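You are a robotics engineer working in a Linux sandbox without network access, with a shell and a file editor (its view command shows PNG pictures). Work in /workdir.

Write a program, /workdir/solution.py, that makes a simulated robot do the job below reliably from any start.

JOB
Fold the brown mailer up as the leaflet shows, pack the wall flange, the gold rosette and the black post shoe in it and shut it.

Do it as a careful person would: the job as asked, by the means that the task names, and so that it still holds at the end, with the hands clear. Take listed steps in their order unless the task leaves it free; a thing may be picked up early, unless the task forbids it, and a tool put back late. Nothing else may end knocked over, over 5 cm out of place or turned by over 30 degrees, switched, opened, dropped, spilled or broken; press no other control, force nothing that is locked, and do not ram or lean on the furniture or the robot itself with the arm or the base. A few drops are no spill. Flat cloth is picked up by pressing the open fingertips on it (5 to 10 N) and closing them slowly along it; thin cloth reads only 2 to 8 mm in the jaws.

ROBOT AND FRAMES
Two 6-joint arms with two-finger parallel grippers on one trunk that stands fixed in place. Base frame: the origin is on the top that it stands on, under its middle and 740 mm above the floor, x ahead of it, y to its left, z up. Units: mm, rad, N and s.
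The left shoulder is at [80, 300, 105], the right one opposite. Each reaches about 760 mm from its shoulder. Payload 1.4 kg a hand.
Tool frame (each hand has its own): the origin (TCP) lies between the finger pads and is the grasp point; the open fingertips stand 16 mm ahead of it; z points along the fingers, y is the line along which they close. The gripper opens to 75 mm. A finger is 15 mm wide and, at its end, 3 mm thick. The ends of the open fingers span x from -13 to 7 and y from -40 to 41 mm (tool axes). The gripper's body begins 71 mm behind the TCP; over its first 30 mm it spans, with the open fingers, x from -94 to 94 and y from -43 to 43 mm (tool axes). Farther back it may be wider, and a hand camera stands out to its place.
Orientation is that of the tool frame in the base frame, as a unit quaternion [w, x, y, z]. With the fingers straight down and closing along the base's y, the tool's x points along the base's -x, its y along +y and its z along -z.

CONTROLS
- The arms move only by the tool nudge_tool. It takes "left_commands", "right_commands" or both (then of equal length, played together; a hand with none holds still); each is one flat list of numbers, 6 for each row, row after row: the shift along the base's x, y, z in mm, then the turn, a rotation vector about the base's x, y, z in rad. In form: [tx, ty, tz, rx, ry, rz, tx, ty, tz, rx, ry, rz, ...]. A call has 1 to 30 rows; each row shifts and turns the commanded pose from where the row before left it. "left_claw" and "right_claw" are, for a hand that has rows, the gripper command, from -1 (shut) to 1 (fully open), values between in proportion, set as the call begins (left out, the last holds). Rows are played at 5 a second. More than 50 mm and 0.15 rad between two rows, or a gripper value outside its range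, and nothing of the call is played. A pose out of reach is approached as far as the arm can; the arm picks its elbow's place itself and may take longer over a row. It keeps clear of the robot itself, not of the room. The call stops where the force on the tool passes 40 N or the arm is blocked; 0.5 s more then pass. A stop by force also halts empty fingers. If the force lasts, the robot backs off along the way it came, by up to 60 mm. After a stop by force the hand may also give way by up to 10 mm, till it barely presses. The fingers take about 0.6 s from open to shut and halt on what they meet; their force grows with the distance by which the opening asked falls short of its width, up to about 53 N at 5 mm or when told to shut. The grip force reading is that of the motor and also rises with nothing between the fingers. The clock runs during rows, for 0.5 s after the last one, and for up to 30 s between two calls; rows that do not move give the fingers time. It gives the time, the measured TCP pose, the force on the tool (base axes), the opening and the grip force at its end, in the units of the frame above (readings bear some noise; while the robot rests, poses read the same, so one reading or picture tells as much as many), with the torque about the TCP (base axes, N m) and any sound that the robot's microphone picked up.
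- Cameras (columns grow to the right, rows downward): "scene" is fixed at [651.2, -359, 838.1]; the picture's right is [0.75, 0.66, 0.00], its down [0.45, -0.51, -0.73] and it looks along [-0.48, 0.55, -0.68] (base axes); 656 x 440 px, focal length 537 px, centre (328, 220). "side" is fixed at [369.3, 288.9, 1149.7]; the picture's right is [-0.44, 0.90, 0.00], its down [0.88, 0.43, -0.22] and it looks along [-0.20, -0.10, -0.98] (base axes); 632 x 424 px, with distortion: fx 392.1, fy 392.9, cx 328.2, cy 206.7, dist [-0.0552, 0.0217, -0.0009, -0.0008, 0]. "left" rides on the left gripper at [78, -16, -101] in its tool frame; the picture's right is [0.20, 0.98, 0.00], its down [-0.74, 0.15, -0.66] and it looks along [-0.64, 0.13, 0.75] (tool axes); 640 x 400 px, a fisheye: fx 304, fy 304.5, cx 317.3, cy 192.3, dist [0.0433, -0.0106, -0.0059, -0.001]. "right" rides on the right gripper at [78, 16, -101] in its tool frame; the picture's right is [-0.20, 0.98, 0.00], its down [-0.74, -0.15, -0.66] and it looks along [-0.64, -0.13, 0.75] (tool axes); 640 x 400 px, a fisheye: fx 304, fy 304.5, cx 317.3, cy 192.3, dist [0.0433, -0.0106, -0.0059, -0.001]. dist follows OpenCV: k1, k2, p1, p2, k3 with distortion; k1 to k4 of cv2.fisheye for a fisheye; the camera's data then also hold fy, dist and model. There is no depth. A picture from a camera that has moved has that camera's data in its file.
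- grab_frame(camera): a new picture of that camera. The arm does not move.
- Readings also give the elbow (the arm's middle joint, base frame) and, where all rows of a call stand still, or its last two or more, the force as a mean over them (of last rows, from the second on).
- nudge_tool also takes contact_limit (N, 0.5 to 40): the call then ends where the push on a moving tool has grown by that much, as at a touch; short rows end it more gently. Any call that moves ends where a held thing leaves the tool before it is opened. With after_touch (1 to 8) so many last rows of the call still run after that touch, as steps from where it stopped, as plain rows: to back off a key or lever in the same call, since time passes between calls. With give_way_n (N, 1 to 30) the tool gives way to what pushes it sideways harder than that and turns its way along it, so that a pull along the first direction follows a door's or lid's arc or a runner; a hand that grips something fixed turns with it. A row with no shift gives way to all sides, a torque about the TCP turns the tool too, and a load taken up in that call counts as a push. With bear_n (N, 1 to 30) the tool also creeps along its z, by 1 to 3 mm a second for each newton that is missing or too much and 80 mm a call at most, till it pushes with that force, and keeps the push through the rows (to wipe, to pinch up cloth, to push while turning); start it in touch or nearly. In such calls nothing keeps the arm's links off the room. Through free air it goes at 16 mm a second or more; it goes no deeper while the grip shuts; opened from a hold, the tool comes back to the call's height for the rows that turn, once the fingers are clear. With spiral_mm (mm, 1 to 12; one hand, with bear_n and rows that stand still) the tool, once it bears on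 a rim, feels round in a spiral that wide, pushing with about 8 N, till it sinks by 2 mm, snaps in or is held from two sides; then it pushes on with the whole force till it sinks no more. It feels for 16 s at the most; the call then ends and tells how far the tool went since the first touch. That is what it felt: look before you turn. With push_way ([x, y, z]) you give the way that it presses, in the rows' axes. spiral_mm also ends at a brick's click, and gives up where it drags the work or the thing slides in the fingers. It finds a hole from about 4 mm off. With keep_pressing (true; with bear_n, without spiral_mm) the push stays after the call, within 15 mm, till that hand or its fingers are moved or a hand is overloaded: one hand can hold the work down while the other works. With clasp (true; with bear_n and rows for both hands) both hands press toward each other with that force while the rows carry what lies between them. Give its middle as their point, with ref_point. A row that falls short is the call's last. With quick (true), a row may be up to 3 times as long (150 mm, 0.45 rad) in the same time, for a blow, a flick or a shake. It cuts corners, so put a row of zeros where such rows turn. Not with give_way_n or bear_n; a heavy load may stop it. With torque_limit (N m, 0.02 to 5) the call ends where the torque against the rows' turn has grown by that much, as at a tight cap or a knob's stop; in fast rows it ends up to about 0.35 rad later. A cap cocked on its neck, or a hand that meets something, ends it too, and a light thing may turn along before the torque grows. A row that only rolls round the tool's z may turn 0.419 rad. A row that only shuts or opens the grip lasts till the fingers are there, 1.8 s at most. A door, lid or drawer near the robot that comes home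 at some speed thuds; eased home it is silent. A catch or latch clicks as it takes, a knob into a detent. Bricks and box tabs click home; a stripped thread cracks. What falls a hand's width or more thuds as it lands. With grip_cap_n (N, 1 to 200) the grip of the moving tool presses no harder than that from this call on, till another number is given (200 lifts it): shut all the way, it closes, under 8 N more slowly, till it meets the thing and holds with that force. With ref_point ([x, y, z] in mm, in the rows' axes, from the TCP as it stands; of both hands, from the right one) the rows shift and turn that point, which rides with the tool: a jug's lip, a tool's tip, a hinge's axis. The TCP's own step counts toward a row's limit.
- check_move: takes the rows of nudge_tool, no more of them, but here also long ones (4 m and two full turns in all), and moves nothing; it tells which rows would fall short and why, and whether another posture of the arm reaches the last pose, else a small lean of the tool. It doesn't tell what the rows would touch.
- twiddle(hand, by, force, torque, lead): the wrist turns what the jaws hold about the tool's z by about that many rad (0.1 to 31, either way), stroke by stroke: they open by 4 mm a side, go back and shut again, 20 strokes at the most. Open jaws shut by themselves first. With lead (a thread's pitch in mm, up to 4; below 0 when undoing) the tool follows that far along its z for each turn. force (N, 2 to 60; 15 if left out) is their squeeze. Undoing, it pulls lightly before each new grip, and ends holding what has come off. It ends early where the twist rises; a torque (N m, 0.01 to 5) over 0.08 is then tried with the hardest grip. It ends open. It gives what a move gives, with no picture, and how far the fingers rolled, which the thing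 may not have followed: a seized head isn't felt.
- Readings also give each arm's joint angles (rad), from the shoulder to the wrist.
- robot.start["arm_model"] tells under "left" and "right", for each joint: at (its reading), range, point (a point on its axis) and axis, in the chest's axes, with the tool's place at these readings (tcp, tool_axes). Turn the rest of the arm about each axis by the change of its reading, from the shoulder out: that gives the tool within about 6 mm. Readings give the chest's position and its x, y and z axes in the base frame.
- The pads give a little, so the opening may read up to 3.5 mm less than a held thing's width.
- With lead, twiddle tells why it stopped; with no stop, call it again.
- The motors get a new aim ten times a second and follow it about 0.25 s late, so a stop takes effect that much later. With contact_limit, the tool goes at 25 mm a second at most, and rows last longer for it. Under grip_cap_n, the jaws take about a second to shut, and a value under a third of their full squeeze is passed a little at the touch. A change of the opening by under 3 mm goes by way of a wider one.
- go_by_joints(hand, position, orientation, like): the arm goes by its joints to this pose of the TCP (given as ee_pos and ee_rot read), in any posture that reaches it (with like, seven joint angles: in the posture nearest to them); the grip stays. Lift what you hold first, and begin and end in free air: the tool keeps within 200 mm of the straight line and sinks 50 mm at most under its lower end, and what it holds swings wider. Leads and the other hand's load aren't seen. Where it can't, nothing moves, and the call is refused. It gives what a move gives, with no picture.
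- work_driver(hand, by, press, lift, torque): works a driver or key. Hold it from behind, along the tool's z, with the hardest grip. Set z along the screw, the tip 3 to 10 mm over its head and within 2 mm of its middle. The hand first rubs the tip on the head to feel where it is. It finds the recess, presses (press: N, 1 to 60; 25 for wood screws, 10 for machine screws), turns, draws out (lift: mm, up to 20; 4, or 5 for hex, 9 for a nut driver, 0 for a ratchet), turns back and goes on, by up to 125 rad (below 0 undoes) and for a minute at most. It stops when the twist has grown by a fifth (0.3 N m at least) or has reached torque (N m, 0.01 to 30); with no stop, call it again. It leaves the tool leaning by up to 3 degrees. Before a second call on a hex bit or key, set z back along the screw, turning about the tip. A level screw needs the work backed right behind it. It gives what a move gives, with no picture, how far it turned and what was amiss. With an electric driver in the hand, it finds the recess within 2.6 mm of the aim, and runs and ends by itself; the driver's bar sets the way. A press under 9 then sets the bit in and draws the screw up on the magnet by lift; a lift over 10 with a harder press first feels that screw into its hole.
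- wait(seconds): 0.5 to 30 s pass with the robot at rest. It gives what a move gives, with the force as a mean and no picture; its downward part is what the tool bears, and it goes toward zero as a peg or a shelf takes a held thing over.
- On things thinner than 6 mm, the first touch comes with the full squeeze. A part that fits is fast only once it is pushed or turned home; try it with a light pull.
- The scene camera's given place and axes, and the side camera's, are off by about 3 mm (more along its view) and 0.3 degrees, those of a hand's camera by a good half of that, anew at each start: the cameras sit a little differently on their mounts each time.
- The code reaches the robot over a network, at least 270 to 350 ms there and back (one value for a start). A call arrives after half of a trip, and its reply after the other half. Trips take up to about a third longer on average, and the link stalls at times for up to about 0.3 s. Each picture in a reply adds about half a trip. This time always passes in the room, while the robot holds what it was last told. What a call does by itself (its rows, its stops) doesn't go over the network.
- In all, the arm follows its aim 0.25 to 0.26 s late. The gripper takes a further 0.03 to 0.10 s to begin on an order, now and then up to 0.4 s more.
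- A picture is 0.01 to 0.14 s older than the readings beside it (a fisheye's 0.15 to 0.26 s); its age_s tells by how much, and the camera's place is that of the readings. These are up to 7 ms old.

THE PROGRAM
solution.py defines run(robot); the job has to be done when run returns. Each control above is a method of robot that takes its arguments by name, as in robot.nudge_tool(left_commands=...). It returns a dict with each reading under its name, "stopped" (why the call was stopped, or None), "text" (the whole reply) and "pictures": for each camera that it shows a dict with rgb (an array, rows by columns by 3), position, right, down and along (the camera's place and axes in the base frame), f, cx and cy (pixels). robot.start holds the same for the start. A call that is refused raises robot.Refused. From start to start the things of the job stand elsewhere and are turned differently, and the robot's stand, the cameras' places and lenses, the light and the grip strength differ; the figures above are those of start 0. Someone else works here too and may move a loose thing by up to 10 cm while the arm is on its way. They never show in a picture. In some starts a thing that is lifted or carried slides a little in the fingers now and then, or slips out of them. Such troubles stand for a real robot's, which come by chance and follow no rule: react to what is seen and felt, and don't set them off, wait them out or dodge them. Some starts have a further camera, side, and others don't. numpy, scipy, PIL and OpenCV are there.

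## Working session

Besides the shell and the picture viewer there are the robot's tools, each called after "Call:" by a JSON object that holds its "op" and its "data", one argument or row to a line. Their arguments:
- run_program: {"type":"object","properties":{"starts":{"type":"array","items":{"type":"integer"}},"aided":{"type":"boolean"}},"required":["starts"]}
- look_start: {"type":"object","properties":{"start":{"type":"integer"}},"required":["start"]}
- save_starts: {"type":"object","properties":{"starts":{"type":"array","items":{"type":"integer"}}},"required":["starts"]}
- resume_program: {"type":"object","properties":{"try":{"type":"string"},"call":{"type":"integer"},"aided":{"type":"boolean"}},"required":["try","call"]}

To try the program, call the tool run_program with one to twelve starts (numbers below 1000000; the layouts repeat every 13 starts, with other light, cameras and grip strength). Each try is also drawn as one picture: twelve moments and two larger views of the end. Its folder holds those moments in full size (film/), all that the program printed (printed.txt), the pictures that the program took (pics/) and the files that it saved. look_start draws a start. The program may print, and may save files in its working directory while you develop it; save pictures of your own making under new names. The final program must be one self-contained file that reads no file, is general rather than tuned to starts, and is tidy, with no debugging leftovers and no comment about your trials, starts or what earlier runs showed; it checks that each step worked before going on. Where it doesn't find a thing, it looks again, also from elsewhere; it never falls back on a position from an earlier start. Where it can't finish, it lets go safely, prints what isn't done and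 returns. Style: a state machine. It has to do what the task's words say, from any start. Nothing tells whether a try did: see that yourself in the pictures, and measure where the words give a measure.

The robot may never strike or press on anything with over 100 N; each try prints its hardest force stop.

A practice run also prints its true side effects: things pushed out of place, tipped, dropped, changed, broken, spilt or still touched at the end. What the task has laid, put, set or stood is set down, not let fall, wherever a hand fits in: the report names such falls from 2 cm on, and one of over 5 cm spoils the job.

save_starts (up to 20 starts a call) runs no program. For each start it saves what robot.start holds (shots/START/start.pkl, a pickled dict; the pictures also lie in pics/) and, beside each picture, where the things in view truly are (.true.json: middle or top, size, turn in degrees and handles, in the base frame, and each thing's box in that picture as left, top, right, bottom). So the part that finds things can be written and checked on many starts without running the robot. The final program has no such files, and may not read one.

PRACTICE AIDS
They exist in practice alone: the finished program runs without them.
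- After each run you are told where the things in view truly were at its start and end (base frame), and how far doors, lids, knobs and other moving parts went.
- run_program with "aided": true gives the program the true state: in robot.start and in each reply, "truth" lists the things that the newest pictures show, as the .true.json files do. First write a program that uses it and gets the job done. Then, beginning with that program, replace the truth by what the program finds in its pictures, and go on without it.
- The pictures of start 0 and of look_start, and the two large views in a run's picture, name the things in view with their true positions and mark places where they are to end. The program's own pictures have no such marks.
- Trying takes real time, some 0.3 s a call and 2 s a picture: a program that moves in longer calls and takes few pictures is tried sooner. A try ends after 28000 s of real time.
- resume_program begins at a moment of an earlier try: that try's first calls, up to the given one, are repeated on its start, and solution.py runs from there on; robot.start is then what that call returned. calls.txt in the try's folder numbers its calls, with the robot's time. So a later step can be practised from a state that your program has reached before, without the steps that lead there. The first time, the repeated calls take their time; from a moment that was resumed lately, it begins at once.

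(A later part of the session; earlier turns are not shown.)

Call:
{"op": "run_program", "data": {
  "starts": [14300,14301,14302,14303,14304,14305,14306,14307,14308,14309,14311,14312],
  "aided": true
}}

```text
start 14300: the program ran to its end; ended at 1664 s after 814 calls; force stops 2, the hardest at 40 N; side effects: none; picture: runs/082_start14300/film.png
truly, at the start (base frame, mm): brown mailer middle [130.0, 130.0, 2.0], turned 99.0 degrees; wall flange middle [129.0, 461.0, 24.0], turned 5.0 degrees; brown mailer inside top [126.0, 130.0, 3.0], turned 99.0 degrees; gold rosette middle [122.0, 546.0, 24.0], turned 5.0 degrees; black post shoe middle [115.0, 631.0, 23.0], turned 5.0 degrees; brown mailer right front ear middle [200.0, 264.0, 2.0], turned to -0.0 degrees (shut 90.0, open 0.0); brown mailer front wall middle [221.0, 145.0, 2.0], turned to 0.0 degrees (shut 90.0, open 0.0); brown mailer right outer wall middle [108.0, 262.0, 2.0], turned to -0.0 degrees (shut 90.0, open 0.0); brown mailer right wall top middle [102.0, 301.0, 2.0], turned to 0.0 degrees (shut 90.0, open 0.0); brown mailer right inner wall middle [96.0, 339.0, 2.0], turned to 0.0 degrees (shut 90.0, open 0.0); brown mailer left front ear middle [239.0, 27.0, 2.0], turned to -0.0 degrees (shut 90.0, open 0.0); brown mailer left inner wall middle [165.0, -78.0, 2.0], turned to 0.0 degrees (shut 90.0, open 0.0); brown mailer left wall top middle [159.0, -40.0, 2.0], turned to 0.0 degrees (shut 90.0, open 0.0); order board middle [122.0, 546.0, 8.0], turned 5.0 degrees; brown mailer right back ear middle [21.0, 234.0, 2.0], turned to 0.0 degrees (shut 90.0, open 0.0); brown mailer left outer wall middle [152.0, -2.0, 2.0], turned to -0.0 degrees (shut 90.0, open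 0.0)
truly, at the end (base frame, mm): order board middle [122.0, 546.0, 8.0], turned 5.0 degrees; brown mailer right wall top middle [166.0, -95.0, 73.0], turned to 86.8 degrees (shut 90.0, open 0.0); brown mailer left wall top middle [157.0, 96.0, 73.0], turned to 85.7 degrees (shut 90.0, open 0.0); brown mailer right outer wall middle [166.0, -98.0, 37.0], turned to 89.6 degrees (shut 90.0, open 0.0); brown mailer left outer wall middle [157.0, 99.0, 37.0], turned to 89.6 degrees (shut 90.0, open 0.0); brown mailer left lid wing middle [166.0, 88.0, 44.0], turned to 89.2 degrees (shut 90.0, open 0.0); brown mailer right lid wing middle [173.0, -87.0, 44.0], turned to 89.2 degrees (shut 90.0, open 0.0); brown mailer right inner wall middle [166.0, -91.0, 38.0], turned to 92.6 degrees (shut 90.0, open 0.0); brown mailer left inner wall middle [158.0, 92.0, 38.0], turned to 93.7 degrees (shut 90.0, open 0.0); brown mailer right front ear middle [132.0, -96.0, 37.0], turned to 89.5 degrees (shut 90.0, open 0.0)
truly, parts that move: brown mailer right front ear turns from 90 (shut) to 0 (open) degrees: -0 at the start, -47.9 to 149.2 on the way, 89.5 at the end; brown mailer front wall turns from 90 (shut) to 0 (open) degrees: 0 at the start, 0 to 153.8 on the way, 86 at the end; brown mailer right outer wall turns from 90 (shut) to 0 (open) degrees: -0 at the start, -0.1 to 90.4 on the way, 89.6 at the end; brown mailer right wall top turns from 90 (shut) to 0 (open) degrees: 0 at the start, -0.7 to 89.6 on the way, 86.8 at the end; brown mailer right inner wall turns from 90 (shut) to 0 (open) degrees: 0 at the start, -0.1 to 110.5 on the way, 92.6 at the end; brown mailer left front ear turns from 90 (shut) to 0 (open) degrees: -0 at the start, -47.9 to 149.6 on the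 way, 89.5 at the end; brown mailer left inner wall turns from 90 (shut) to 0 (open) degrees: 0 at the start, -0.1 to 109.3 on the way, 93.7 at the end; brown mailer left wall top turns from 90 (shut) to 0 (open) degrees: 0 at the start, -1.1 to 99 on the way, 85.7 at the end

start 14301: the program ran to its end; ended at 1723 s after 846 calls; force stops 2, the hardest at 40 N; side effects: none; picture: runs/082_start14301/film.png
truly, at the start (base frame, mm): brown mailer middle [143.0, 98.0, 2.0], turned 81.0 degrees; wall flange middle [67.0, 484.0, 24.0], turned 4.0 degrees; brown mailer inside top [139.0, 99.0, 3.0], turned 81.0 degrees; gold rosette middle [61.0, 569.0, 24.0], turned 4.0 degrees; black post shoe middle [55.0, 654.0, 23.0], turned 4.0 degrees; brown mailer right front ear middle [251.0, 203.0, 2.0], turned to -0.0 degrees (shut 90.0, open 0.0); brown mailer right inner wall middle [175.0, 307.0, 2.0], turned to 0.0 degrees (shut 90.0, open 0.0); brown mailer right wall top middle [169.0, 269.0, 2.0], turned to 0.0 degrees (shut 90.0, open 0.0); brown mailer right outer wall middle [163.0, 230.0, 2.0], turned to -0.0 degrees (shut 90.0, open 0.0); brown mailer front wall middle [233.0, 84.0, 2.0], turned to 0.0 degrees (shut 90.0, open 0.0); brown mailer left front ear middle [214.0, -34.0, 2.0], turned to -0.0 degrees (shut 90.0, open 0.0); brown mailer right back ear middle [71.0, 230.0, 2.0], turned to 0.0 degrees (shut 90.0, open 0.0); brown mailer left inner wall middle [111.0, -111.0, 2.0], turned to 0.0 degrees (shut 90.0, open 0.0); brown mailer left wall top middle [117.0, -73.0, 2.0], turned to 0.0 degrees (shut 90.0, open 0.0); brown mailer left outer wall middle [123.0, -34.0, 2.0], turned to -0.0 degrees (shut 90.0, open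 0.0); brown mailer back wall middle [52.0, 112.0, 2.0], turned to -0.0 degrees (shut 90.0, open 0.0)
truly, at the end (base frame, mm): brown mailer middle [107.0, -11.0, 2.0], turned -94.0 degrees; black post shoe middle [88.0, -9.0, 11.0], turned -46.0 degrees; order board middle [61.0, 570.0, 8.0], turned 5.0 degrees; brown mailer right lid wing middle [125.0, -115.0, 123.0], turned to 53.5 degrees (shut 90.0, open 0.0); brown mailer left lid wing middle [139.0, 89.0, 123.0], turned to 56.6 degrees (shut 90.0, open 0.0); brown mailer right wall top middle [100.0, -105.0, 72.0], turned to 94.9 degrees (shut 90.0, open 0.0); brown mailer right outer wall middle [100.0, -109.0, 37.0], turned to 89.7 degrees (shut 90.0, open 0.0); brown mailer left wall top middle [114.0, 84.0, 72.0], turned to 94.9 degrees (shut 90.0, open 0.0); brown mailer right inner wall middle [100.0, -102.0, 37.0], turned to 85.4 degrees (shut 90.0, open 0.0); brown mailer left outer wall middle [114.0, 88.0, 37.0], turned to 89.7 degrees (shut 90.0, open 0.0); brown mailer left inner wall middle [114.0, 81.0, 37.0], turned to 85.4 degrees (shut 90.0, open 0.0)
truly, parts that move: brown mailer right front ear turns from 90 (shut) to 0 (open) degrees: -0 at the start, -45.7 to 149.6 on the way, 89.5 at the end; brown mailer right inner wall turns from 90 (shut) to 0 (open) degrees: 0 at the start, -0.1 to 110.2 on the way, 85.4 at the end; brown mailer right wall top turns from 90 (shut) to 0 (open) degrees: 0 at the start, -0.7 to 94.9 on the way, 94.9 at the end; brown mailer right outer wall turns from 90 (shut) to 0 (open) degrees: -0 at the start, -1 to 90.4 on the way, 89.7 at the end; brown mailer front wall turns from 90 (shut) to 0 (open) degrees: 0 at the start, -0.1 to 153 on the way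, 91.1 at the end; brown mailer left front ear turns from 90 (shut) to 0 (open) degrees: -0 at the start, -45.7 to 149.8 on the way, 89.5 at the end; brown mailer right back ear turns from 90 (shut) to 0 (open) degrees: 0 at the start, 0 to 152.6 on the way, 89.5 at the end; brown mailer left inner wall turns from 90 (shut) to 0 (open) degrees: 0 at the start, 0 to 106.1 on the way, 85.4 at the end

start 14302: the program ran to its end; ended at 1725 s after 815 calls; force stops 2, the hardest at 42 N; side effects: none; picture: runs/082_start14302/film.png
truly, at the start (base frame, mm): brown mailer middle [150.0, 129.0, 2.0], turned 65.0 degrees; wall flange middle [201.0, 671.0, 24.0], turned 158.0 degrees; brown mailer inside top [146.0, 130.0, 3.0], turned 65.0 degrees; gold rosette middle [169.0, 593.0, 24.0], turned 158.0 degrees; black post shoe middle [137.0, 514.0, 23.0], turned 158.0 degrees; brown mailer right front ear middle [282.0, 200.0, 2.0], turned to -0.0 degrees (shut 90.0, open 0.0); brown mailer right inner wall middle [238.0, 321.0, 2.0], turned to 0.0 degrees (shut 90.0, open 0.0); brown mailer right wall top middle [222.0, 286.0, 2.0], turned to 0.0 degrees (shut 90.0, open 0.0); brown mailer right outer wall middle [206.0, 250.0, 2.0], turned to -0.0 degrees (shut 90.0, open 0.0); brown mailer front wall middle [233.0, 90.0, 2.0], turned to 0.0 degrees (shut 90.0, open 0.0); brown mailer right back ear middle [117.0, 276.0, 2.0], turned to 0.0 degrees (shut 90.0, open 0.0); brown mailer left front ear middle [182.0, -18.0, 2.0], turned to -0.0 degrees (shut 90.0, open 0.0); brown mailer back wall middle [66.0, 167.0, 2.0], turned to -0.0 degrees (shut 90.0, open 0.0); brown mailer right lid wing middle [31.0, 307.0, 2.0], turned to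 0.0 degrees (shut 90.0, open 0.0); order board middle [169.0, 593.0, 8.0], turned 158.0 degrees; brown mailer left inner wall middle [62.0, -63.0, 2.0], turned to 0.0 degrees (shut 90.0, open 0.0)
truly, at the end (base frame, mm): order board middle [169.0, 593.0, 8.0], turned 158.0 degrees; brown mailer right wall top middle [159.0, -105.0, 73.0], turned to 87.2 degrees (shut 90.0, open 0.0); brown mailer right outer wall middle [159.0, -108.0, 37.0], turned to 89.6 degrees (shut 90.0, open 0.0); brown mailer right inner wall middle [159.0, -101.0, 38.0], turned to 92.2 degrees (shut 90.0, open 0.0); brown mailer left wall top middle [153.0, 85.0, 73.0], turned to 88.5 degrees (shut 90.0, open 0.0); brown mailer right front ear middle [126.0, -106.0, 37.0], turned to 89.5 degrees (shut 90.0, open 0.0); brown mailer left outer wall middle [153.0, 89.0, 37.0], turned to 89.6 degrees (shut 90.0, open 0.0); brown mailer left lid wing middle [160.0, 78.0, 44.0], turned to 88.2 degrees (shut 90.0, open 0.0); brown mailer left inner wall middle [154.0, 82.0, 38.0], turned to 91.9 degrees (shut 90.0, open 0.0); brown mailer left front ear middle [120.0, 84.0, 37.0], turned to 89.5 degrees (shut 90.0, open 0.0)
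truly, parts that move: brown mailer right front ear turns from 90 (shut) to 0 (open) degrees: -0 at the start, -49.7 to 149.5 on the way, 89.5 at the end; brown mailer right inner wall turns from 90 (shut) to 0 (open) degrees: 0 at the start, -0.1 to 108.5 on the way, 92.2 at the end; brown mailer right wall top turns from 90 (shut) to 0 (open) degrees: 0 at the start, -0.6 to 99.3 on the way, 87.2 at the end; brown mailer right outer wall turns from 90 (shut) to 0 (open) degrees: -0 at the start, -2.4 to 90.3 on the way, 89.6 at the end; brown mailer front wall turns from 90 (shut) to 0 (open) degrees: 0 at the start, 0 to 154.1 on the way, 86.3 at the end; brown mailer right back ear turns from 90 (shut) to 0 (open) degrees: 0 at the start, 0 to 151.7 on the way, 89.5 at the end; brown mailer left front ear turns from 90 (shut) to 0 (open) degrees: -0 at the start, -49.7 to 149.5 on the way, 89.5 at the end; brown mailer back wall turns from 90 (shut) to 0 (open) degrees: -0 at the start, -0.4 to 92.4 on the way, 87.4 at the end

start 14303: the program ran to its end; ended at 1475 s after 703 calls; force stops 0; side effects: none; picture: runs/082_start14303/film.png
truly, at the start (base frame, mm): brown mailer middle [183.0, 190.0, 2.0], turned 95.0 degrees; wall flange middle [3.0, 491.0, 24.0], turned -4.0 degrees; brown mailer inside top [179.0, 190.0, 3.0], turned 95.0 degrees; gold rosette middle [9.0, 576.0, 24.0], turned -4.0 degrees; black post shoe middle [15.0, 661.0, 23.0], turned -4.0 degrees; brown mailer right front ear middle [263.0, 317.0, 2.0], turned to -0.0 degrees (shut 90.0, open 0.0); brown mailer front wall middle [274.0, 198.0, 2.0], turned to 0.0 degrees (shut 90.0, open 0.0); brown mailer right outer wall middle [172.0, 324.0, 2.0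], turned to -0.0 degrees (shut 90.0, open 0.0); brown mailer right wall top middle [169.0, 362.0, 2.0], turned to 0.0 degrees (shut 90.0, open 0.0); brown mailer left front ear middle [283.0, 78.0, 2.0], turned to -0.0 degrees (shut 90.0, open 0.0); brown mailer right inner wall middle [166.0, 400.0, 2.0], turned to 0.0 degrees (shut 90.0, open 0.0); brown mailer left outer wall middle [194.0, 56.0, 2.0], turned to -0.0 degrees (shut 90.0, open 0.0); brown mailer right back ear middle [83.0, 302.0, 2.0], turned to 0.0 degrees (shut 90.0, open 0.0); brown mailer back wall middle [91.0, 182.0, 2.0], turned to -0.0 degrees (shut 90.0, open 0.0); brown mailer left inner wall middle [200.0, -20.0, 2.0], turned to 0.0 degrees (shut 90.0, open 0.0); brown mailer left wall top middle [197.0, 18.0, 2.0], turned to 0.0 degrees (shut 90.0, open 0.0)
truly, at the end (base frame, mm): brown mailer left wall top middle [209.0, 102.0, 73.0], turned to 85.0 degrees (shut 90.0, open 0.0); brown mailer right wall top middle [231.0, -87.0, 73.0], turned to 89.0 degrees (shut 90.0, open 0.0); brown mailer left outer wall middle [209.0, 106.0, 37.0], turned to 89.6 degrees (shut 90.0, open 0.0); brown mailer right outer wall middle [232.0, -90.0, 37.0], turned to 89.6 degrees (shut 90.0, open 0.0); brown mailer left inner wall middle [209.0, 99.0, 38.0], turned to 94.4 degrees (shut 90.0, open 0.0); brown mailer left lid wing middle [212.0, 95.0, 44.0], turned to 89.2 degrees (shut 90.0, open 0.0); order board middle [9.0, 576.0, 8.0], turned -4.0 degrees; brown mailer right inner wall middle [231.0, -83.0, 38.0], turned to 90.8 degrees (shut 90.0, open 0.0); brown mailer back wall middle [276.0, 14.0, 37.0], turned to 90.8 degrees (shut 90.0, open 0.0)
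truly, parts that move: brown mailer right front ear turns from 90 (shut) to 0 (open) degrees: -0 at the start, -39.8 to 150 on the way, 89.5 at the end; brown mailer front wall turns from 90 (shut) to 0 (open) degrees: 0 at the start, 0 to 151.4 on the way, 86.2 at the end; brown mailer right outer wall turns from 90 (shut) to 0 (open) degrees: -0 at the start, -0.5 to 90.4 on the way, 89.6 at the end; brown mailer right wall top turns from 90 (shut) to 0 (open) degrees: 0 at the start, -0.5 to 89 on the way, 89 at the end; brown mailer left front ear turns from 90 (shut) to 0 (open) degrees: -0 at the start, -39.8 to 150.4 on the way, 89.5 at the end; brown mailer right inner wall turns from 90 (shut) to 0 (open) degrees: 0 at the start, 0 to 109.2 on the way, 90.8 at the end; brown mailer left outer wall turns from 90 (shut) to 0 (open) degrees: -0 at the start, -0.1 to 90.3 on the way, 89.6 at the end; brown mailer right back ear turns from 90 (shut) to 0 (open) degrees: 0 at the start, 0 to 151.4 on the way, 89.5 at the end

start 14304: the program ran to its end; ended at 1629 s after 781 calls; force stops 1, the hardest at 40 N; side effects: none; picture: runs/082_start14304/film.png
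truly, at the start (base frame, mm): brown mailer middle [144.0, 111.0, 2.0], turned 84.0 degrees; wall flange middle [46.0, 523.0, 24.0], turned -33.0 degrees; brown mailer inside top [140.0, 112.0, 3.0], turned 84.0 degrees; gold rosette middle [93.0, 594.0, 24.0], turned -33.0 degrees; black post shoe middle [140.0, 664.0, 23.0], turned -33.0 degrees; brown mailer right front ear middle [247.0, 221.0, 2.0], turned to -0.0 degrees (shut 90.0, open 0.0); brown mailer right inner wall middle [166.0, 321.0, 2.0], turned to 0.0 degrees (shut 90.0, open 0.0); brown mailer right wall top middle [162.0, 283.0, 2.0], turned to 0.0 degrees (shut 90.0, open 0.0); brown mailer right outer wall middle [158.0, 245.0, 2.0], turned to -0.0 degrees (shut 90.0, open 0.0); brown mailer front wall middle [235.0, 102.0, 2.0], turned to 0.0 degrees (shut 90.0, open 0.0); brown mailer left front ear middle [221.0, -18.0, 2.0], turned to -0.0 degrees (shut 90.0, open 0.0); brown mailer right back ear middle [66.0, 241.0, 2.0], turned to 0.0 degrees (shut 90.0, open 0.0); brown mailer left inner wall middle [121.0, -98.0, 2.0], turned to 0.0 degrees (shut 90.0, open 0.0); brown mailer left wall top middle [125.0, -60.0, 2.0], turned to 0.0 degrees (shut 90.0, open 0.0); brown mailer left outer wall middle [130.0, -22.0, 2.0], turned to -0.0 degrees (shut 90.0, open 0.0); brown mailer back wall middle [52.0, 121.0, 2.0], turned to -0.0 degrees (shut 90.0, open 0.0)
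truly, at the end (base frame, mm): order board middle [93.0, 594.0, 8.0], turned -33.0 degrees; brown mailer right wall top middle [204.0, -97.0, 73.0], turned to 86.9 degrees (shut 90.0, open 0.0); brown mailer left wall top middle [210.0, 94.0, 73.0], turned to 90.8 degrees (shut 90.0, open 0.0); brown mailer left outer wall middle [210.0, 97.0, 37.0], turned to 89.6 degrees (shut 90.0, open 0.0); brown mailer right inner wall middle [204.0, -93.0, 38.0], turned to 92.8 degrees (shut 90.0, open 0.0); brown mailer left inner wall middle [210.0, 90.0, 38.0], turned to 88.6 degrees (shut 90.0, open 0.0); brown mailer left lid wing middle [215.0, 86.0, 44.0], turned to 89.2 degrees (shut 90.0, open 0.0); brown mailer right front ear middle [171.0, -95.0, 37.0], turned to 89.5 degrees (shut 90.0, open 0.0); brown mailer left front ear middle [177.0, 95.0, 37.0], turned to 89.5 degrees (shut 90.0, open 0.0)
truly, parts that move: brown mailer right front ear turns from 90 (shut) to 0 (open) degrees: -0 at the start, -43.1 to 149 on the way, 89.5 at the end; brown mailer right inner wall turns from 90 (shut) to 0 (open) degrees: 0 at the start, 0 to 109 on the way, 92.8 at the end; brown mailer right wall top turns from 90 (shut) to 0 (open) degrees: 0 at the start, -0.8 to 92.5 on the way, 86.9 at the end; brown mailer right outer wall turns from 90 (shut) to 0 (open) degrees: -0 at the start, -0.6 to 90.4 on the way, 89.6 at the end; brown mailer front wall turns from 90 (shut) to 0 (open) degrees: 0 at the start, 0 to 152.3 on the way, 85.9 at the end; brown mailer left front ear turns from 90 (shut) to 0 (open) degrees: -0 at the start, -43.1 to 149.8 on the way, 89.5 at the end; brown mailer right back ear turns from 90 (shut) to 0 (open) degrees: 0 at the start, 0 to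 152.5 on the way, 89.5 at the end; brown mailer left inner wall turns from 90 (shut) to 0 (open) degrees: 0 at the start, -0.1 to 109.8 on the way, 88.6 at the end

start 14305: the program ran to its end; ended at 1638 s after 799 calls; force stops 2, the hardest at 41 N; side effects: none; picture: runs/082_start14305/film.png
truly, at the start (base frame, mm): brown mailer middle [152.0, 105.0, 2.0], turned 64.0 degrees; wall flange middle [35.0, 606.0, 24.0], turned -129.0 degrees; brown mailer inside top [149.0, 106.0, 3.0], turned 64.0 degrees; gold rosette middle [101.0, 552.0, 24.0], turned -129.0 degrees; black post shoe middle [167.0, 498.0, 23.0], turned -129.0 degrees; brown mailer right inner wall middle [245.0, 294.0, 2.0], turned to 0.0 degrees (shut 90.0, open 0.0); brown mailer right front ear middle [287.0, 173.0, 2.0], turned to -0.0 degrees (shut 90.0, open 0.0); brown mailer right wall top middle [228.0, 260.0, 2.0], turned to 0.0 degrees (shut 90.0, open 0.0); brown mailer right outer wall middle [211.0, 225.0, 2.0], turned to -0.0 degrees (shut 90.0, open 0.0); brown mailer right back ear middle [124.0, 252.0, 2.0], turned to 0.0 degrees (shut 90.0, open 0.0); brown mailer front wall middle [235.0, 64.0, 2.0], turned to 0.0 degrees (shut 90.0, open 0.0); brown mailer left front ear middle [181.0, -43.0, 2.0], turned to -0.0 degrees (shut 90.0, open 0.0); brown mailer right lid wing middle [39.0, 286.0, 2.0], turned to 0.0 degrees (shut 90.0, open 0.0); brown mailer back wall middle [70.0, 145.0, 2.0], turned to -0.0 degrees (shut 90.0, open 0.0); order board middle [101.0, 552.0, 8.0], turned -129.0 degrees; brown mailer left inner wall middle [60.0, -85.0, 2.0], turned to 0.0 degrees (shut 90.0, open 0.0)
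truly, at the end (base frame, mm): order board middle [101.0, 552.0, 8.0], turned -129.0 degrees; brown mailer left wall top middle [217.0, 98.0, 73.0], turned to 77.1 degrees (shut 90.0, open 0.0); brown mailer left outer wall middle [217.0, 102.0, 37.0], turned to 89.7 degrees (shut 90.0, open 0.0); brown mailer left inner wall middle [217.0, 95.0, 39.0], turned to 102.2 degrees (shut 90.0, open 0.0); brown mailer right wall top middle [208.0, -92.0, 73.0], turned to 85.4 degrees (shut 90.0, open 0.0); brown mailer left lid wing middle [221.0, 90.0, 44.0], turned to 89.2 degrees (shut 90.0, open 0.0); brown mailer right outer wall middle [208.0, -95.0, 37.0], turned to 89.6 degrees (shut 90.0, open 0.0); brown mailer right inner wall middle [209.0, -88.0, 38.0], turned to 94.0 degrees (shut 90.0, open 0.0); brown mailer right lid wing middle [213.0, -84.0, 44.0], turned to 89.2 degrees (shut 90.0, open 0.0); brown mailer right front ear middle [175.0, -90.0, 37.0], turned to 89.5 degrees (shut 90.0, open 0.0)
truly, parts that move: brown mailer right inner wall turns from 90 (shut) to 0 (open) degrees: 0 at the start, 0 to 106.6 on the way, 94 at the end; brown mailer right front ear turns from 90 (shut) to 0 (open) degrees: -0 at the start, -47.7 to 149.6 on the way, 89.5 at the end; brown mailer right wall top turns from 90 (shut) to 0 (open) degrees: 0 at the start, -0.5 to 87.6 on the way, 85.4 at the end; brown mailer right outer wall turns from 90 (shut) to 0 (open) degrees: -0 at the start, -1.3 to 90.4 on the way, 89.6 at the end; brown mailer right back ear turns from 90 (shut) to 0 (open) degrees: 0 at the start, 0 to 152.3 on the way, 89.5 at the end; brown mailer front wall turns from 90 (shut) to 0 (open) degrees: 0 at the start, 0 to 153.7 on the way, 86.6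 at the end; brown mailer left front ear turns from 90 (shut) to 0 (open) degrees: -0 at the start, -47.7 to 149.4 on the way, 89.5 at the end; brown mailer right lid wing turns from 90 (shut) to 0 (open) degrees: 0 at the start, 0 to 95.2 on the way, 89.2 at the end

start 14306: the program ran to its end; ended at 1598 s after 733 calls; force stops 2, the hardest at 44 N; side effects: none; picture: runs/082_start14306/film.png
truly, at the start (base frame, mm): brown mailer middle [136.0, 138.0, 2.0], turned 83.0 degrees; wall flange middle [20.0, 682.0, 24.0], turned -149.0 degrees; brown mailer inside top [132.0, 138.0, 3.0], turned 83.0 degrees; gold rosette middle [63.0, 609.0, 24.0], turned -149.0 degrees; black post shoe middle [106.0, 536.0, 23.0], turned -149.0 degrees; brown mailer right front ear middle [240.0, 246.0, 2.0], turned to -0.0 degrees (shut 90.0, open 0.0); brown mailer front wall middle [227.0, 127.0, 2.0], turned to 0.0 degrees (shut 90.0, open 0.0); brown mailer right wall top middle [157.0, 309.0, 2.0], turned to 0.0 degrees (shut 90.0, open 0.0); brown mailer right inner wall middle [161.0, 347.0, 2.0], turned to 0.0 degrees (shut 90.0, open 0.0); brown mailer right outer wall middle [152.0, 271.0, 2.0], turned to -0.0 degrees (shut 90.0, open 0.0); brown mailer right back ear middle [60.0, 268.0, 2.0], turned to 0.0 degrees (shut 90.0, open 0.0); brown mailer left front ear middle [212.0, 8.0, 2.0], turned to -0.0 degrees (shut 90.0, open 0.0); brown mailer left inner wall middle [111.0, -72.0, 2.0], turned to 0.0 degrees (shut 90.0, open 0.0); brown mailer back wall middle [45.0, 149.0, 2.0], turned to -0.0 degrees (shut 90.0, open 0.0); brown mailer left wall top middle [115.0, -34.0, 2.0], turned to 0.0 degrees (shut 90.0, open 0.0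); brown mailer left outer wall middle [120.0, 5.0, 2.0], turned to -0.0 degrees (shut 90.0, open 0.0)
truly, at the end (base frame, mm): brown mailer middle [178.0, -29.0, 2.0], turned -93.0 degrees; order board middle [63.0, 609.0, 8.0], turned -149.0 degrees; brown mailer right wall top middle [173.0, -124.0, 73.0], turned to 86.3 degrees (shut 90.0, open 0.0); brown mailer right outer wall middle [173.0, -127.0, 37.0], turned to 89.6 degrees (shut 90.0, open 0.0); brown mailer right inner wall middle [173.0, -120.0, 38.0], turned to 93.1 degrees (shut 90.0, open 0.0); brown mailer right front ear middle [140.0, -122.0, 37.0], turned to 89.5 degrees (shut 90.0, open 0.0); brown mailer left wall top middle [183.0, 66.0, 73.0], turned to 86.9 degrees (shut 90.0, open 0.0); brown mailer left outer wall middle [183.0, 70.0, 37.0], turned to 89.6 degrees (shut 90.0, open 0.0); brown mailer left lid wing middle [186.0, 58.0, 49.0], turned to 89.1 degrees (shut 90.0, open 0.0); brown mailer left inner wall middle [182.0, 62.0, 38.0], turned to 92.5 degrees (shut 90.0, open 0.0); brown mailer left front ear middle [149.0, 68.0, 37.0], turned to 89.5 degrees (shut 90.0, open 0.0); brown mailer back wall middle [236.0, -32.0, 37.0], turned to 87.3 degrees (shut 90.0, open 0.0); brown mailer lid middle [183.0, -29.0, 76.0], turned to 89.4 degrees (shut 90.0, open 0.0)
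truly, parts that move: brown mailer right front ear turns from 90 (shut) to 0 (open) degrees: -0 at the start, -44.6 to 149.9 on the way, 89.5 at the end; brown mailer front wall turns from 90 (shut) to 0 (open) degrees: 0 at the start, 0 to 152.6 on the way, 86.8 at the end; brown mailer right wall top turns from 90 (shut) to 0 (open) degrees: 0 at the start, -0.9 to 98 on the way, 86.3 at the end; brown mailer right inner wall turns from 90 (shut) to 0 (open) degrees: 0 at the start, -0.3 to 108 on the way, 93.1 at the end; brown mailer right outer wall turns from 90 (shut) to 0 (open) degrees: -0 at the start, -1.1 to 90.3 on the way, 89.6 at the end; brown mailer right back ear turns from 90 (shut) to 0 (open) degrees: 0 at the start, 0 to 152.8 on the way, 89.5 at the end; brown mailer left front ear turns from 90 (shut) to 0 (open) degrees: -0 at the start, -44.6 to 149.5 on the way, 89.5 at the end; brown mailer left inner wall turns from 90 (shut) to 0 (open) degrees: 0 at the start, -0.1 to 110.1 on the way, 92.5 at the end

start 14307: the program ran to its end; ended at 1786 s after 841 calls; force stops 1, the hardest at 46 N; side effects: none; picture: runs/082_start14307/film.png
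truly, at the start (base frame, mm): brown mailer middle [115.0, -113.0, 2.0], turned -91.0 degrees; wall flange middle [179.0, -419.0, 24.0], turned -167.0 degrees; brown mailer inside top [119.0, -113.0, 3.0], turned -91.0 degrees; gold rosette middle [199.0, -502.0, 24.0], turned -167.0 degrees; black post shoe middle [218.0, -584.0, 23.0], turned -167.0 degrees; brown mailer right lid wing middle [295.0, -230.0, 2.0], turned to 0.0 degrees (shut 90.0, open 0.0); brown mailer tuck flap middle [384.0, -118.0, 2.0], turned to -0.0 degrees (shut 90.0, open 0.0); leaflet middle [532.0, -117.0, 133.0], turned -90.0 degrees; brown mailer right back ear middle [203.0, -235.0, 2.0], turned to 0.0 degrees (shut 90.0, open 0.0); brown mailer lid middle [297.0, -116.0, 2.0], turned to -0.0 degrees (shut 90.0, open 0.0); brown mailer back wall middle [207.0, -114.0, 2.0], turned to -0.0 degrees (shut 90.0, open 0.0); order board middle [199.0, -502.0, 8.0], turned -167.0 degrees; brown mailer right wall top middle [111.0, -285.0, 2.0], turned to 0.0 degrees (shut 90.0, open 0.0); brown mailer right inner wall middle [111.0, -324.0, 2.0], turned to 0.0 degrees (shut 90.0, open 0.0); brown mailer right outer wall middle [112.0, -247.0, 2.0], turned to -0.0 degrees (shut 90.0, open 0.0); brown mailer left lid wing middle [299.0, -3.0, 2.0], turned to 0.0 degrees (shut 90.0, open 0.0)
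truly, at the end (base frame, mm): order board middle [199.0, -502.0, 8.0], turned -167.0 degrees; brown mailer right wall top middle [213.0, -106.0, 73.0], turned to 81.1 degrees (shut 90.0, open 0.0); brown mailer right outer wall middle [213.0, -109.0, 37.0], turned to 89.6 degrees (shut 90.0, open 0.0); brown mailer right inner wall middle [213.0, -102.0, 39.0], turned to 98.3 degrees (shut 90.0, open 0.0); brown mailer right front ear middle [181.0, -105.0, 37.0], turned to 89.5 degrees (shut 90.0, open 0.0); brown mailer left wall top middle [217.0, 84.0, 72.0], turned to 91.0 degrees (shut 90.0, open 0.0); leaflet middle [532.0, -117.0, 133.0], turned -90.0 degrees; brown mailer left outer wall middle [217.0, 88.0, 37.0], turned to 89.6 degrees (shut 90.0, open 0.0); brown mailer left lid wing middle [225.0, 77.0, 44.0], turned to 88.2 degrees (shut 90.0, open 0.0); brown mailer left inner wall middle [217.0, 81.0, 37.0], turned to 89.4 degrees (shut 90.0, open 0.0); brown mailer left front ear middle [184.0, 85.0, 37.0], turned to 89.5 degrees (shut 90.0, open 0.0); brown mailer back wall middle [274.0, -12.0, 37.0], turned to 85.5 degrees (shut 90.0, open 0.0); brown mailer lid middle [222.0, -11.0, 70.0], turned to 96.9 degrees (shut 90.0, open 0.0)
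truly, parts that move: brown mailer right lid wing turns from 90 (shut) to 0 (open) degrees: 0 at the start, -0.1 to 93.8 on the way, 89.1 at the end; brown mailer tuck flap turns from 90 (shut) to 0 (open) degrees: -0 at the start, -1.9 to 103.4 on the way, 82.2 at the end; brown mailer right back ear turns from 90 (shut) to 0 (open) degrees: 0 at the start, 0 to 152.6 on the way, 89.5 at the end; brown mailer lid turns from 90 (shut) to 0 (open) degrees: -0 at the start, -6.4 to 96.9 on the way, 96.9 at the end; brown mailer back wall turns from 90 (shut) to 0 (open) degrees: -0 at the start, -0.5 to 92.4 on the way, 85.5 at the end; brown mailer right wall top turns from 90 (shut) to 0 (open) degrees: 0 at the start, -0.7 to 88.3 on the way, 81.1 at the end; brown mailer right inner wall turns from 90 (shut) to 0 (open) degrees: 0 at the start, 0 to 124.3 on the way, 98.3 at the end; brown mailer right outer wall turns from 90 (shut) to 0 (open) degrees: -0 at the start, -0.7 to 90.4 on the way, 89.6 at the end

start 14308: the program ran to its end; ended at 2289 s after 1118 calls; force stops 2, the hardest at 44 N; side effects: order board was pushed out of place; picture: runs/082_start14308/film.png
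truly, at the start (base frame, mm): brown mailer middle [136.0, 109.0, 2.0], turned -100.0 degrees; wall flange middle [252.0, -291.0, 24.0], turned -10.0 degrees; brown mailer inside top [140.0, 108.0, 3.0], turned -100.0 degrees; gold rosette middle [266.0, -207.0, 24.0], turned -10.0 degrees; black post shoe middle [281.0, -124.0, 23.0], turned -10.0 degrees; brown mailer left lid wing middle [334.0, 190.0, 2.0], turned to 0.0 degrees (shut 90.0, open 0.0); order board middle [266.0, -207.0, 8.0], turned -10.0 degrees; brown mailer left back ear middle [245.0, 212.0, 2.0], turned to 0.0 degrees (shut 90.0, open 0.0); leaflet middle [538.0, 112.0, 133.0], turned -87.0 degrees; brown mailer left inner wall middle [171.0, 317.0, 2.0], turned to 0.0 degrees (shut 90.0, open 0.0); brown mailer tuck flap middle [401.0, 64.0, 2.0], turned to -0.0 degrees (shut 90.0, open 0.0); brown mailer lid middle [316.0, 79.0, 2.0], turned to -0.0 degrees (shut 90.0, open 0.0); brown mailer left wall top middle [165.0, 279.0, 2.0], turned to 0.0 degrees (shut 90.0, open 0.0); brown mailer left outer wall middle [158.0, 241.0, 2.0], turned to -0.0 degrees (shut 90.0, open 0.0); brown mailer back wall middle [227.0, 94.0, 2.0], turned to -0.0 degrees (shut 90.0, open 0.0); brown mailer right lid wing middle [297.0, -33.0, 2.0], turned to 0.0 degrees (shut 90.0, open 0.0)
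truly, at the end (base frame, mm): brown mailer middle [216.0, 56.0, 2.0], turned -84.0 degrees; wall flange middle [286.0, -449.0, 24.0], turned 6.0 degrees; brown mailer inside top [220.0, 57.0, 3.0], turned -84.0 degrees; gold rosette middle [276.0, -365.0, 24.0], turned 7.0 degrees; black post shoe middle [231.0, 15.0, 11.0], turned -32.0 degrees; order board middle [278.0, -366.0, 8.0], turned 6.0 degrees; brown mailer left lid wing middle [267.0, 176.0, 127.0], turned to -1.2 degrees (shut 90.0, open 0.0); brown mailer left wall top middle [206.0, 151.0, 73.0], turned to 85.9 degrees (shut 90.0, open 0.0); brown mailer left outer wall middle [206.0, 154.0, 37.0], turned to 89.6 degrees (shut 90.0, open 0.0); brown mailer left inner wall middle [206.0, 147.0, 38.0], turned to 93.5 degrees (shut 90.0, open 0.0); brown mailer left front ear middle [174.0, 148.0, 37.0], turned to 89.5 degrees (shut 90.0, open 0.0); brown mailer lid middle [278.0, 63.0, 127.0], turned to 8.0 degrees (shut 90.0, open 0.0); brown mailer tuck flap middle [276.0, 63.0, 214.0], turned to -0.5 degrees (shut 90.0, open 0.0); leaflet middle [539.0, 112.0, 133.0], turned -87.0 degrees; brown mailer right lid wing middle [290.0, -50.0, 127.0], turned to 0.1 degrees (shut 90.0, open 0.0); brown mailer back wall middle [276.0, 63.0, 37.0], turned to 83.7 degrees (shut 90.0, open 0.0)
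truly, parts that move: brown mailer left lid wing turns from 90 (shut) to 0 (open) degrees: 0 at the start, -1.7 to 1 on the way, -1.2 at the end; brown mailer left back ear turns from 90 (shut) to 0 (open) degrees: 0 at the start, 0 to 152.9 on the way, 89.5 at the end; brown mailer left inner wall turns from 90 (shut) to 0 (open) degrees: 0 at the start, -0.7 to 128 on the way, 93.5 at the end; brown mailer tuck flap turns from 90 (shut) to 0 (open) degrees: -0 at the start, -1 to 0.9 on the way, -0.5 at the end; brown mailer lid turns from 90 (shut) to 0 (open) degrees: -0 at the start, -23.8 to 28.4 on the way, 8 at the end; brown mailer left wall top turns from 90 (shut) to 0 (open) degrees: 0 at the start, -0.8 to 88.3 on the way, 85.9 at the end; brown mailer left outer wall turns from 90 (shut) to 0 (open) degrees: -0 at the start, -0.8 to 90.4 on the way, 89.6 at the end; brown mailer back wall turns from 90 (shut) to 0 (open) degrees: -0 at the start, -4.8 to 92.4 on the way, 83.7 at the end

start 14309: the program ran to its end; ended at 1563 s after 737 calls; force stops 0; side effects: none; picture: runs/082_start14309/film.png
truly, at the start (base frame, mm): brown mailer middle [184.0, 225.0, 2.0], turned 94.0 degrees; wall flange middle [43.0, 577.0, 24.0], turned -95.0 degrees; brown mailer inside top [180.0, 224.0, 3.0], turned 94.0 degrees; gold rosette middle [128.0, 570.0, 24.0], turned -95.0 degrees; black post shoe middle [213.0, 563.0, 23.0], turned -95.0 degrees; brown mailer front wall middle [276.0, 230.0, 2.0], turned to -0.0 degrees (shut 90.0, open 0.0); brown mailer right front ear middle [267.0, 350.0, 2.0], turned to -0.0 degrees (shut 90.0, open 0.0); brown mailer left front ear middle [282.0, 110.0, 2.0], turned to -0.0 degrees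 (shut 90.0, open 0.0); brown mailer right outer wall middle [176.0, 358.0, 2.0], turned to 0.0 degrees (shut 90.0, open 0.0); brown mailer right wall top middle [173.0, 397.0, 2.0], turned to 0.0 degrees (shut 90.0, open 0.0); brown mailer right inner wall middle [171.0, 435.0, 2.0], turned to 0.0 degrees (shut 90.0, open 0.0); brown mailer left outer wall middle [192.0, 91.0, 2.0], turned to -0.0 degrees (shut 90.0, open 0.0); brown mailer right back ear middle [86.0, 339.0, 2.0], turned to 0.0 degrees (shut 90.0, open 0.0); brown mailer back wall middle [92.0, 219.0, 2.0], turned to 0.0 degrees (shut 90.0, open 0.0); brown mailer left wall top middle [195.0, 52.0, 2.0], turned to 0.0 degrees (shut 90.0, open 0.0); brown mailer left inner wall middle [197.0, 14.0, 2.0], turned to 0.0 degrees (shut 90.0, open 0.0)
truly, at the end (base frame, mm): order board middle [128.0, 570.0, 8.0], turned -95.0 degrees; brown mailer left wall top middle [216.0, 95.0, 73.0], turned to 85.2 degrees (shut 90.0, open 0.0); brown mailer right wall top middle [208.0, -95.0, 73.0], turned to 86.8 degrees (shut 90.0, open 0.0); brown mailer left outer wall middle [216.0, 98.0, 37.0], turned to 89.6 degrees (shut 90.0, open 0.0); brown mailer right outer wall middle [208.0, -99.0, 37.0], turned to 89.7 degrees (shut 90.0, open 0.0); brown mailer left inner wall middle [215.0, 91.0, 38.0], turned to 94.2 degrees (shut 90.0, open 0.0); brown mailer left lid wing middle [217.0, 87.0, 44.0], turned to 89.2 degrees (shut 90.0, open 0.0); brown mailer right inner wall middle [209.0, -92.0, 38.0], turned to 93.5 degrees (shut 90.0, open 0.0); brown mailer right lid wing middle [210.0, -88.0, 44.0], turned to 88.2 degrees (shut 90.0, open 0.0)
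truly, parts that move: brown mailer front wall turns from 90 (shut) to 0 (open) degrees: -0 at the start, -0 to 154.4 on the way, 87.4 at the end; brown mailer right front ear turns from 90 (shut) to 0 (open) degrees: -0 at the start, -51.1 to 149.2 on the way, 89.5 at the end; brown mailer left front ear turns from 90 (shut) to 0 (open) degrees: -0 at the start, -51.1 to 149.8 on the way, 89.5 at the end; brown mailer right outer wall turns from 90 (shut) to 0 (open) degrees: 0 at the start, -1 to 90.4 on the way, 89.7 at the end; brown mailer right wall top turns from 90 (shut) to 0 (open) degrees: 0 at the start, -0.6 to 89.1 on the way, 86.8 at the end; brown mailer right inner wall turns from 90 (shut) to 0 (open) degrees: 0 at the start, -0.1 to 107.9 on the way, 93.5 at the end; brown mailer left outer wall turns from 90 (shut) to 0 (open) degrees: -0 at the start, -2.3 to 90.3 on the way, 89.6 at the end; brown mailer right back ear turns from 90 (shut) to 0 (open) degrees: 0 at the start, 0 to 152.5 on the way, 89.5 at the end

start 14311: the program ran to its end; ended at 1879 s after 917 calls; force stops 0; side effects: none; picture: runs/082_start14311/film.png
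truly, at the start (base frame, mm): brown mailer middle [140.0, 79.0, 2.0], turned -74.0 degrees; wall flange middle [344.0, -350.0, 24.0], turned 25.0 degrees; brown mailer inside top [144.0, 80.0, 3.0], turned -74.0 degrees; gold rosette middle [307.0, -273.0, 24.0], turned 25.0 degrees; black post shoe middle [271.0, -196.0, 23.0], turned 25.0 degrees; order board middle [307.0, -273.0, 8.0], turned 25.0 degrees; brown mailer left lid wing middle [283.0, 239.0, 2.0], turned to 0.0 degrees (shut 90.0, open 0.0); brown mailer tuck flap middle [398.0, 155.0, 2.0], turned to -0.0 degrees (shut 90.0, open 0.0); leaflet middle [540.0, 131.0, 133.0], turned -89.0 degrees; brown mailer lid middle [315.0, 130.0, 2.0], turned to -0.0 degrees (shut 90.0, open 0.0); brown mailer left back ear middle [193.0, 220.0, 2.0], turned to 0.0 degrees (shut 90.0, open 0.0); brown mailer back wall middle [228.0, 105.0, 2.0], turned to -0.0 degrees (shut 90.0, open 0.0); brown mailer right inner wall middle [199.0, -123.0, 2.0], turned to 0.0 degrees (shut 90.0, open 0.0); brown mailer right lid wing middle [347.0, 21.0, 2.0], turned to 0.0 degrees (shut 90.0, open 0.0); brown mailer right wall top middle [188.0, -87.0, 2.0], turned to 0.0 degrees (shut 90.0, open 0.0); brown mailer left outer wall middle [102.0, 208.0, 2.0], turned to -0.0 degrees (shut 90.0, open 0.0)
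truly, at the end (base frame, mm): order board middle [310.0, -274.0, 8.0], turned 25.0 degrees; brown mailer right wall top middle [210.0, -102.0, 73.0], turned to 85.5 degrees (shut 90.0, open 0.0); brown mailer right outer wall middle [210.0, -106.0, 37.0], turned to 89.6 degrees (shut 90.0, open 0.0); brown mailer right inner wall middle [210.0, -99.0, 38.0], turned to 93.9 degrees (shut 90.0, open 0.0); brown mailer left wall top middle [215.0, 88.0, 73.0], turned to 83.4 degrees (shut 90.0, open 0.0); brown mailer right front ear middle [177.0, -101.0, 37.0], turned to 89.5 degrees (shut 90.0, open 0.0); brown mailer left outer wall middle [215.0, 91.0, 37.0], turned to 89.6 degrees (shut 90.0, open 0.0); leaflet middle [541.0, 132.0, 133.0], turned -89.0 degrees; brown mailer left inner wall middle [215.0, 85.0, 38.0], turned to 96.5 degrees (shut 90.0, open 0.0); brown mailer left lid wing middle [223.0, 80.0, 44.0], turned to 88.6 degrees (shut 90.0, open 0.0); brown mailer left front ear middle [181.0, 89.0, 37.0], turned to 89.5 degrees (shut 90.0, open 0.0); brown mailer back wall middle [272.0, -9.0, 37.0], turned to 86.0 degrees (shut 90.0, open 0.0); brown mailer lid middle [219.0, -7.0, 70.0], turned to 96.3 degrees (shut 90.0, open 0.0)
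truly, parts that move: brown mailer left lid wing turns from 90 (shut) to 0 (open) degrees: 0 at the start, -1.2 to 94.6 on the way, 88.6 at the end; brown mailer tuck flap turns from 90 (shut) to 0 (open) degrees: -0 at the start, -0.1 to 106.4 on the way, 82.7 at the end; brown mailer lid turns from 90 (shut) to 0 (open) degrees: -0 at the start, -6.7 to 96.4 on the way, 96.3 at the end; brown mailer left back ear turns from 90 (shut) to 0 (open) degrees: 0 at the start, 0 to 151.8 on the way, 89.5 at the end; brown mailer back wall turns from 90 (shut) to 0 (open) degrees: -0 at the start, -0.5 to 92.4 on the way, 86 at the end; brown mailer right inner wall turns from 90 (shut) to 0 (open) degrees: 0 at the start, -0.3 to 110.9 on the way, 93.9 at the end; brown mailer right lid wing turns from 90 (shut) to 0 (open) degrees: 0 at the start, 0 to 94.3 on the way, 89.2 at the end; brown mailer right wall top turns from 90 (shut) to 0 (open) degrees: 0 at the start, -0.7 to 88.8 on the way, 85.5 at the end

start 14312: the program ran to its end; ended at 1773 s after 846 calls; force stops 0; side effects: none; picture: runs/082_start14312/film.png
truly, at the start (base frame, mm): brown mailer middle [132.0, -75.0, 2.0], turned -97.0 degrees; wall flange middle [171.0, -455.0, 24.0], turned -122.0 degrees; brown mailer inside top [136.0, -76.0, 3.0], turned -97.0 degrees; gold rosette middle [243.0, -500.0, 24.0], turned -122.0 degrees; black post shoe middle [315.0, -545.0, 23.0], turned -122.0 degrees; order board middle [243.0, -500.0, 8.0], turned -122.0 degrees; brown mailer left lid wing middle [326.0, 16.0, 2.0], turned to 0.0 degrees (shut 90.0, open 0.0); brown mailer left inner wall middle [157.0, 134.0, 2.0], turned to 0.0 degrees (shut 90.0, open 0.0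); brown mailer left back ear middle [236.0, 33.0, 2.0], turned to 0.0 degrees (shut 90.0, open 0.0); brown mailer left wall top middle [152.0, 96.0, 2.0], turned to 0.0 degrees (shut 90.0, open 0.0); brown mailer left outer wall middle [148.0, 58.0, 2.0], turned to -0.0 degrees (shut 90.0, open 0.0); brown mailer right inner wall middle [108.0, -285.0, 2.0], turned to 0.0 degrees (shut 90.0, open 0.0); brown mailer right wall top middle [112.0, -247.0, 2.0], turned to 0.0 degrees (shut 90.0, open 0.0); brown mailer lid middle [314.0, -97.0, 2.0], turned to -0.0 degrees (shut 90.0, open 0.0); brown mailer tuck flap middle [400.0, -107.0, 2.0], turned to -0.0 degrees (shut 90.0, open 0.0); leaflet middle [540.0, -106.0, 133.0], turned -89.0 degrees
truly, at the end (base frame, mm): order board middle [243.0, -500.0, 8.0], turned -122.0 degrees; brown mailer right wall top middle [219.0, -107.0, 73.0], turned to 85.3 degrees (shut 90.0, open 0.0); brown mailer right outer wall middle [219.0, -110.0, 37.0], turned to 89.6 degrees (shut 90.0, open 0.0); brown mailer right inner wall middle [219.0, -103.0, 38.0], turned to 94.1 degrees (shut 90.0, open 0.0); brown mailer left wall top middle [217.0, 83.0, 73.0], turned to 85.6 degrees (shut 90.0, open 0.0); brown mailer left outer wall middle [217.0, 87.0, 37.0], turned to 89.6 degrees (shut 90.0, open 0.0); brown mailer left inner wall middle [217.0, 80.0, 38.0], turned to 94.0 degrees (shut 90.0, open 0.0); brown mailer left lid wing middle [221.0, 76.0, 44.0], turned to 88.9 degrees (shut 90.0, open 0.0); brown mailer left front ear middle [185.0, 83.0, 36.0], turned to 89.5 degrees (shut 90.0, open 0.0); leaflet middle [540.0, -106.0, 133.0], turned -89.0 degrees; brown mailer lid middle [221.0, -12.0, 70.0], turned to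 93.3 degrees (shut 90.0, open 0.0); brown mailer back wall middle [275.0, -11.0, 37.0], turned to 89.0 degrees (shut 90.0, open 0.0)
truly, parts that move: brown mailer left lid wing turns from 90 (shut) to 0 (open) degrees: 0 at the start, -1.2 to 93.7 on the way, 88.9 at the end; brown mailer left inner wall turns from 90 (shut) to 0 (open) degrees: 0 at the start, -0.4 to 109.5 on the way, 94 at the end; brown mailer left back ear turns from 90 (shut) to 0 (open) degrees: 0 at the start, 0 to 152.3 on the way, 89.5 at the end; brown mailer left wall top turns from 90 (shut) to 0 (open) degrees: 0 at the start, -0.9 to 98.5 on the way, 85.6 at the end; brown mailer left outer wall turns from 90 (shut) to 0 (open) degrees: -0 at the start, -0.3 to 90.3 on the way, 89.6 at the end; brown mailer right inner wall turns from 90 (shut) to 0 (open) degrees: 0 at the start, -0.2 to 109.3 on the way, 94.1 at the end; brown mailer right wall top turns from 90 (shut) to 0 (open) degrees: 0 at the start, -0.6 to 89.5 on the way, 85.3 at the end; brown mailer lid turns from 90 (shut) to 0 (open) degrees: -0 at the start, -8.6 to 93.4 on the way, 93.3 at the end
```

```bash
cd /workdir; cp -r src bak/082; for s in 14300 14301 14302 14303 14304 14305 14306 14307 14308 14309 14311 14312; do echo "--- $s"; grep -E '^(!!|END|STOP|CRASH)' runs/082_start$s/log.txt | cut -c1-150 | sed 's/Setback in //'; done
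```

```text
--- 14300
!! 182 folding up the front wall and the back ears: a move was stopped.
!! 776 shutting the lid: there is no way to lift the lid again.
!! 780 shutting the lid: there is no way to lift the lid again.
!! 784 shutting the lid: there is no way to lift the lid again.
!! 788 shutting the lid: there is no way to lift the lid again.
!! 792 shutting the lid: there is no way to lift the lid again.
!! 796 shutting the lid: there is no way to lift the lid again.
!! 800 shutting the lid: there is no way to lift the lid again.
!! 804 shutting the lid: there is no way to lift the lid again.
!! 808 shutting the lid: there is no way to lift the lid again.
!! 812 shutting the lid: there is no way to lift the lid again.
!! 814 Stopped: too much went wrong in shutting the lid. Not done: shutting the lid; checking that the mailer stays shut
END 814 TUCK t1664 wall2130 cpu190 setbacks 11 rss361
--- 14301
!! 51 folding up the front wall and the back ears: a move was stopped.
!! 342 folding in the front ears: a move was stopped.
!! 508 rolling in the side walls: the tabs did not click home.
!! 814 bringing the wings in: there is no way to bring the wings in.
!! 818 bringing the wings in: there is no way to bring the wings in.
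!! 822 bringing the wings in: there is no way to bring the wings in.
!! 826 bringing the wings in: there is no way to bring the wings in.
!! 830 bringing the wings in: there is no way to bring the wings in.
!! 834 bringing the wings in: there is no way to bring the wings in.
!! 838 bringing the wings in: there is no way to bring the wings in.
!! 842 bringing the wings in: there is no way to bring the wings in.
!! 846 Stopped: too much went wrong in bringing the wings in. Not done: bringing the wings in; shutting the lid; checking that the mailer stays shut
END 846 WINGS t1722 wall2260 cpu233 setbacks 11 rss948
--- 14302
!! 475 rolling in the side walls: the tabs did not click home.
!! 815 The mailer is folded, packed and shut.
END 815 DONE t1725 wall2156 cpu182 setbacks 1 rss363
--- 14303
!! 703 The mailer is folded, packed and shut.
END 703 DONE t1475 wall1818 cpu163 setbacks 0 rss324
--- 14304
!! 533 packing the parts: the wall flange is not between the pads.
!! 781 The mailer is folded, packed and shut.
END 781 DONE t1629 wall2003 cpu167 setbacks 1 rss359
--- 14305
!! 488 rolling in the side walls: the tabs did not click home.
!! 799 The mailer is folded, packed and shut.
END 799 DONE t1638 wall2104 cpu174 setbacks 1 rss359
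--- 14306
!! 488 packing the parts: the wall flange is not between the pads.
!! 711 shutting the lid: the flap did not get behind the front wall.
!! 733 The mailer is folded, packed and shut.
END 733 DONE t1598 wall1968 cpu170 setbacks 2 rss360
--- 14307
!! 841 The mailer is folded, packed and shut.
END 841 DONE t1786 wall2156 cpu181 setbacks 0 rss363
--- 14308
!! 287 folding up the front wall and the back ears: the stroke is out of reach.
!! 451 raising the back wall: the stroke is out of reach.
!! 476 raising the back wall: the stroke is out of reach.
!! 571 raising the back wall: there is no way to raise the back wall.
!! 620 folding in the front ears: a fingertip has landed on the card's edge.
!! 918 rolling in the side walls: the tabs did not click home.
!! 1037 packing the parts: the wall flange is not between the pads.
!! 1052 packing the parts: the wall flange is not between the pads.
!! 1068 packing the parts: the wall flange is not between the pads.
!! 1099 packing the parts: the gold rosette is not where it was.
!! 1117 packing the parts: the gold rosette is not where it was.
!! 1118 Stopped: too much went wrong in packing the parts. Not done: packing the parts; folding the tuck flap and the wings; bringing the wings in; sh
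END 1118 PACK t2289 wall2678 cpu293 setbacks 11 rss953
--- 14309
!! 737 The mailer is folded, packed and shut.
END 737 DONE t1563 wall1889 cpu164 setbacks 0 rss364
--- 14311
!! ROUTE 482 left -4 -10 18
!! 562 rolling in the side walls: the tabs did not click home.
!! 917 The mailer is folded, packed and shut.
END 917 DONE t1878 wall2400 cpu186 setbacks 1 rss362
--- 14312
!! 846 The mailer is folded, packed and shut.
END 846 DONE t1772 wall2188 cpu193 setbacks 0 rss362
```

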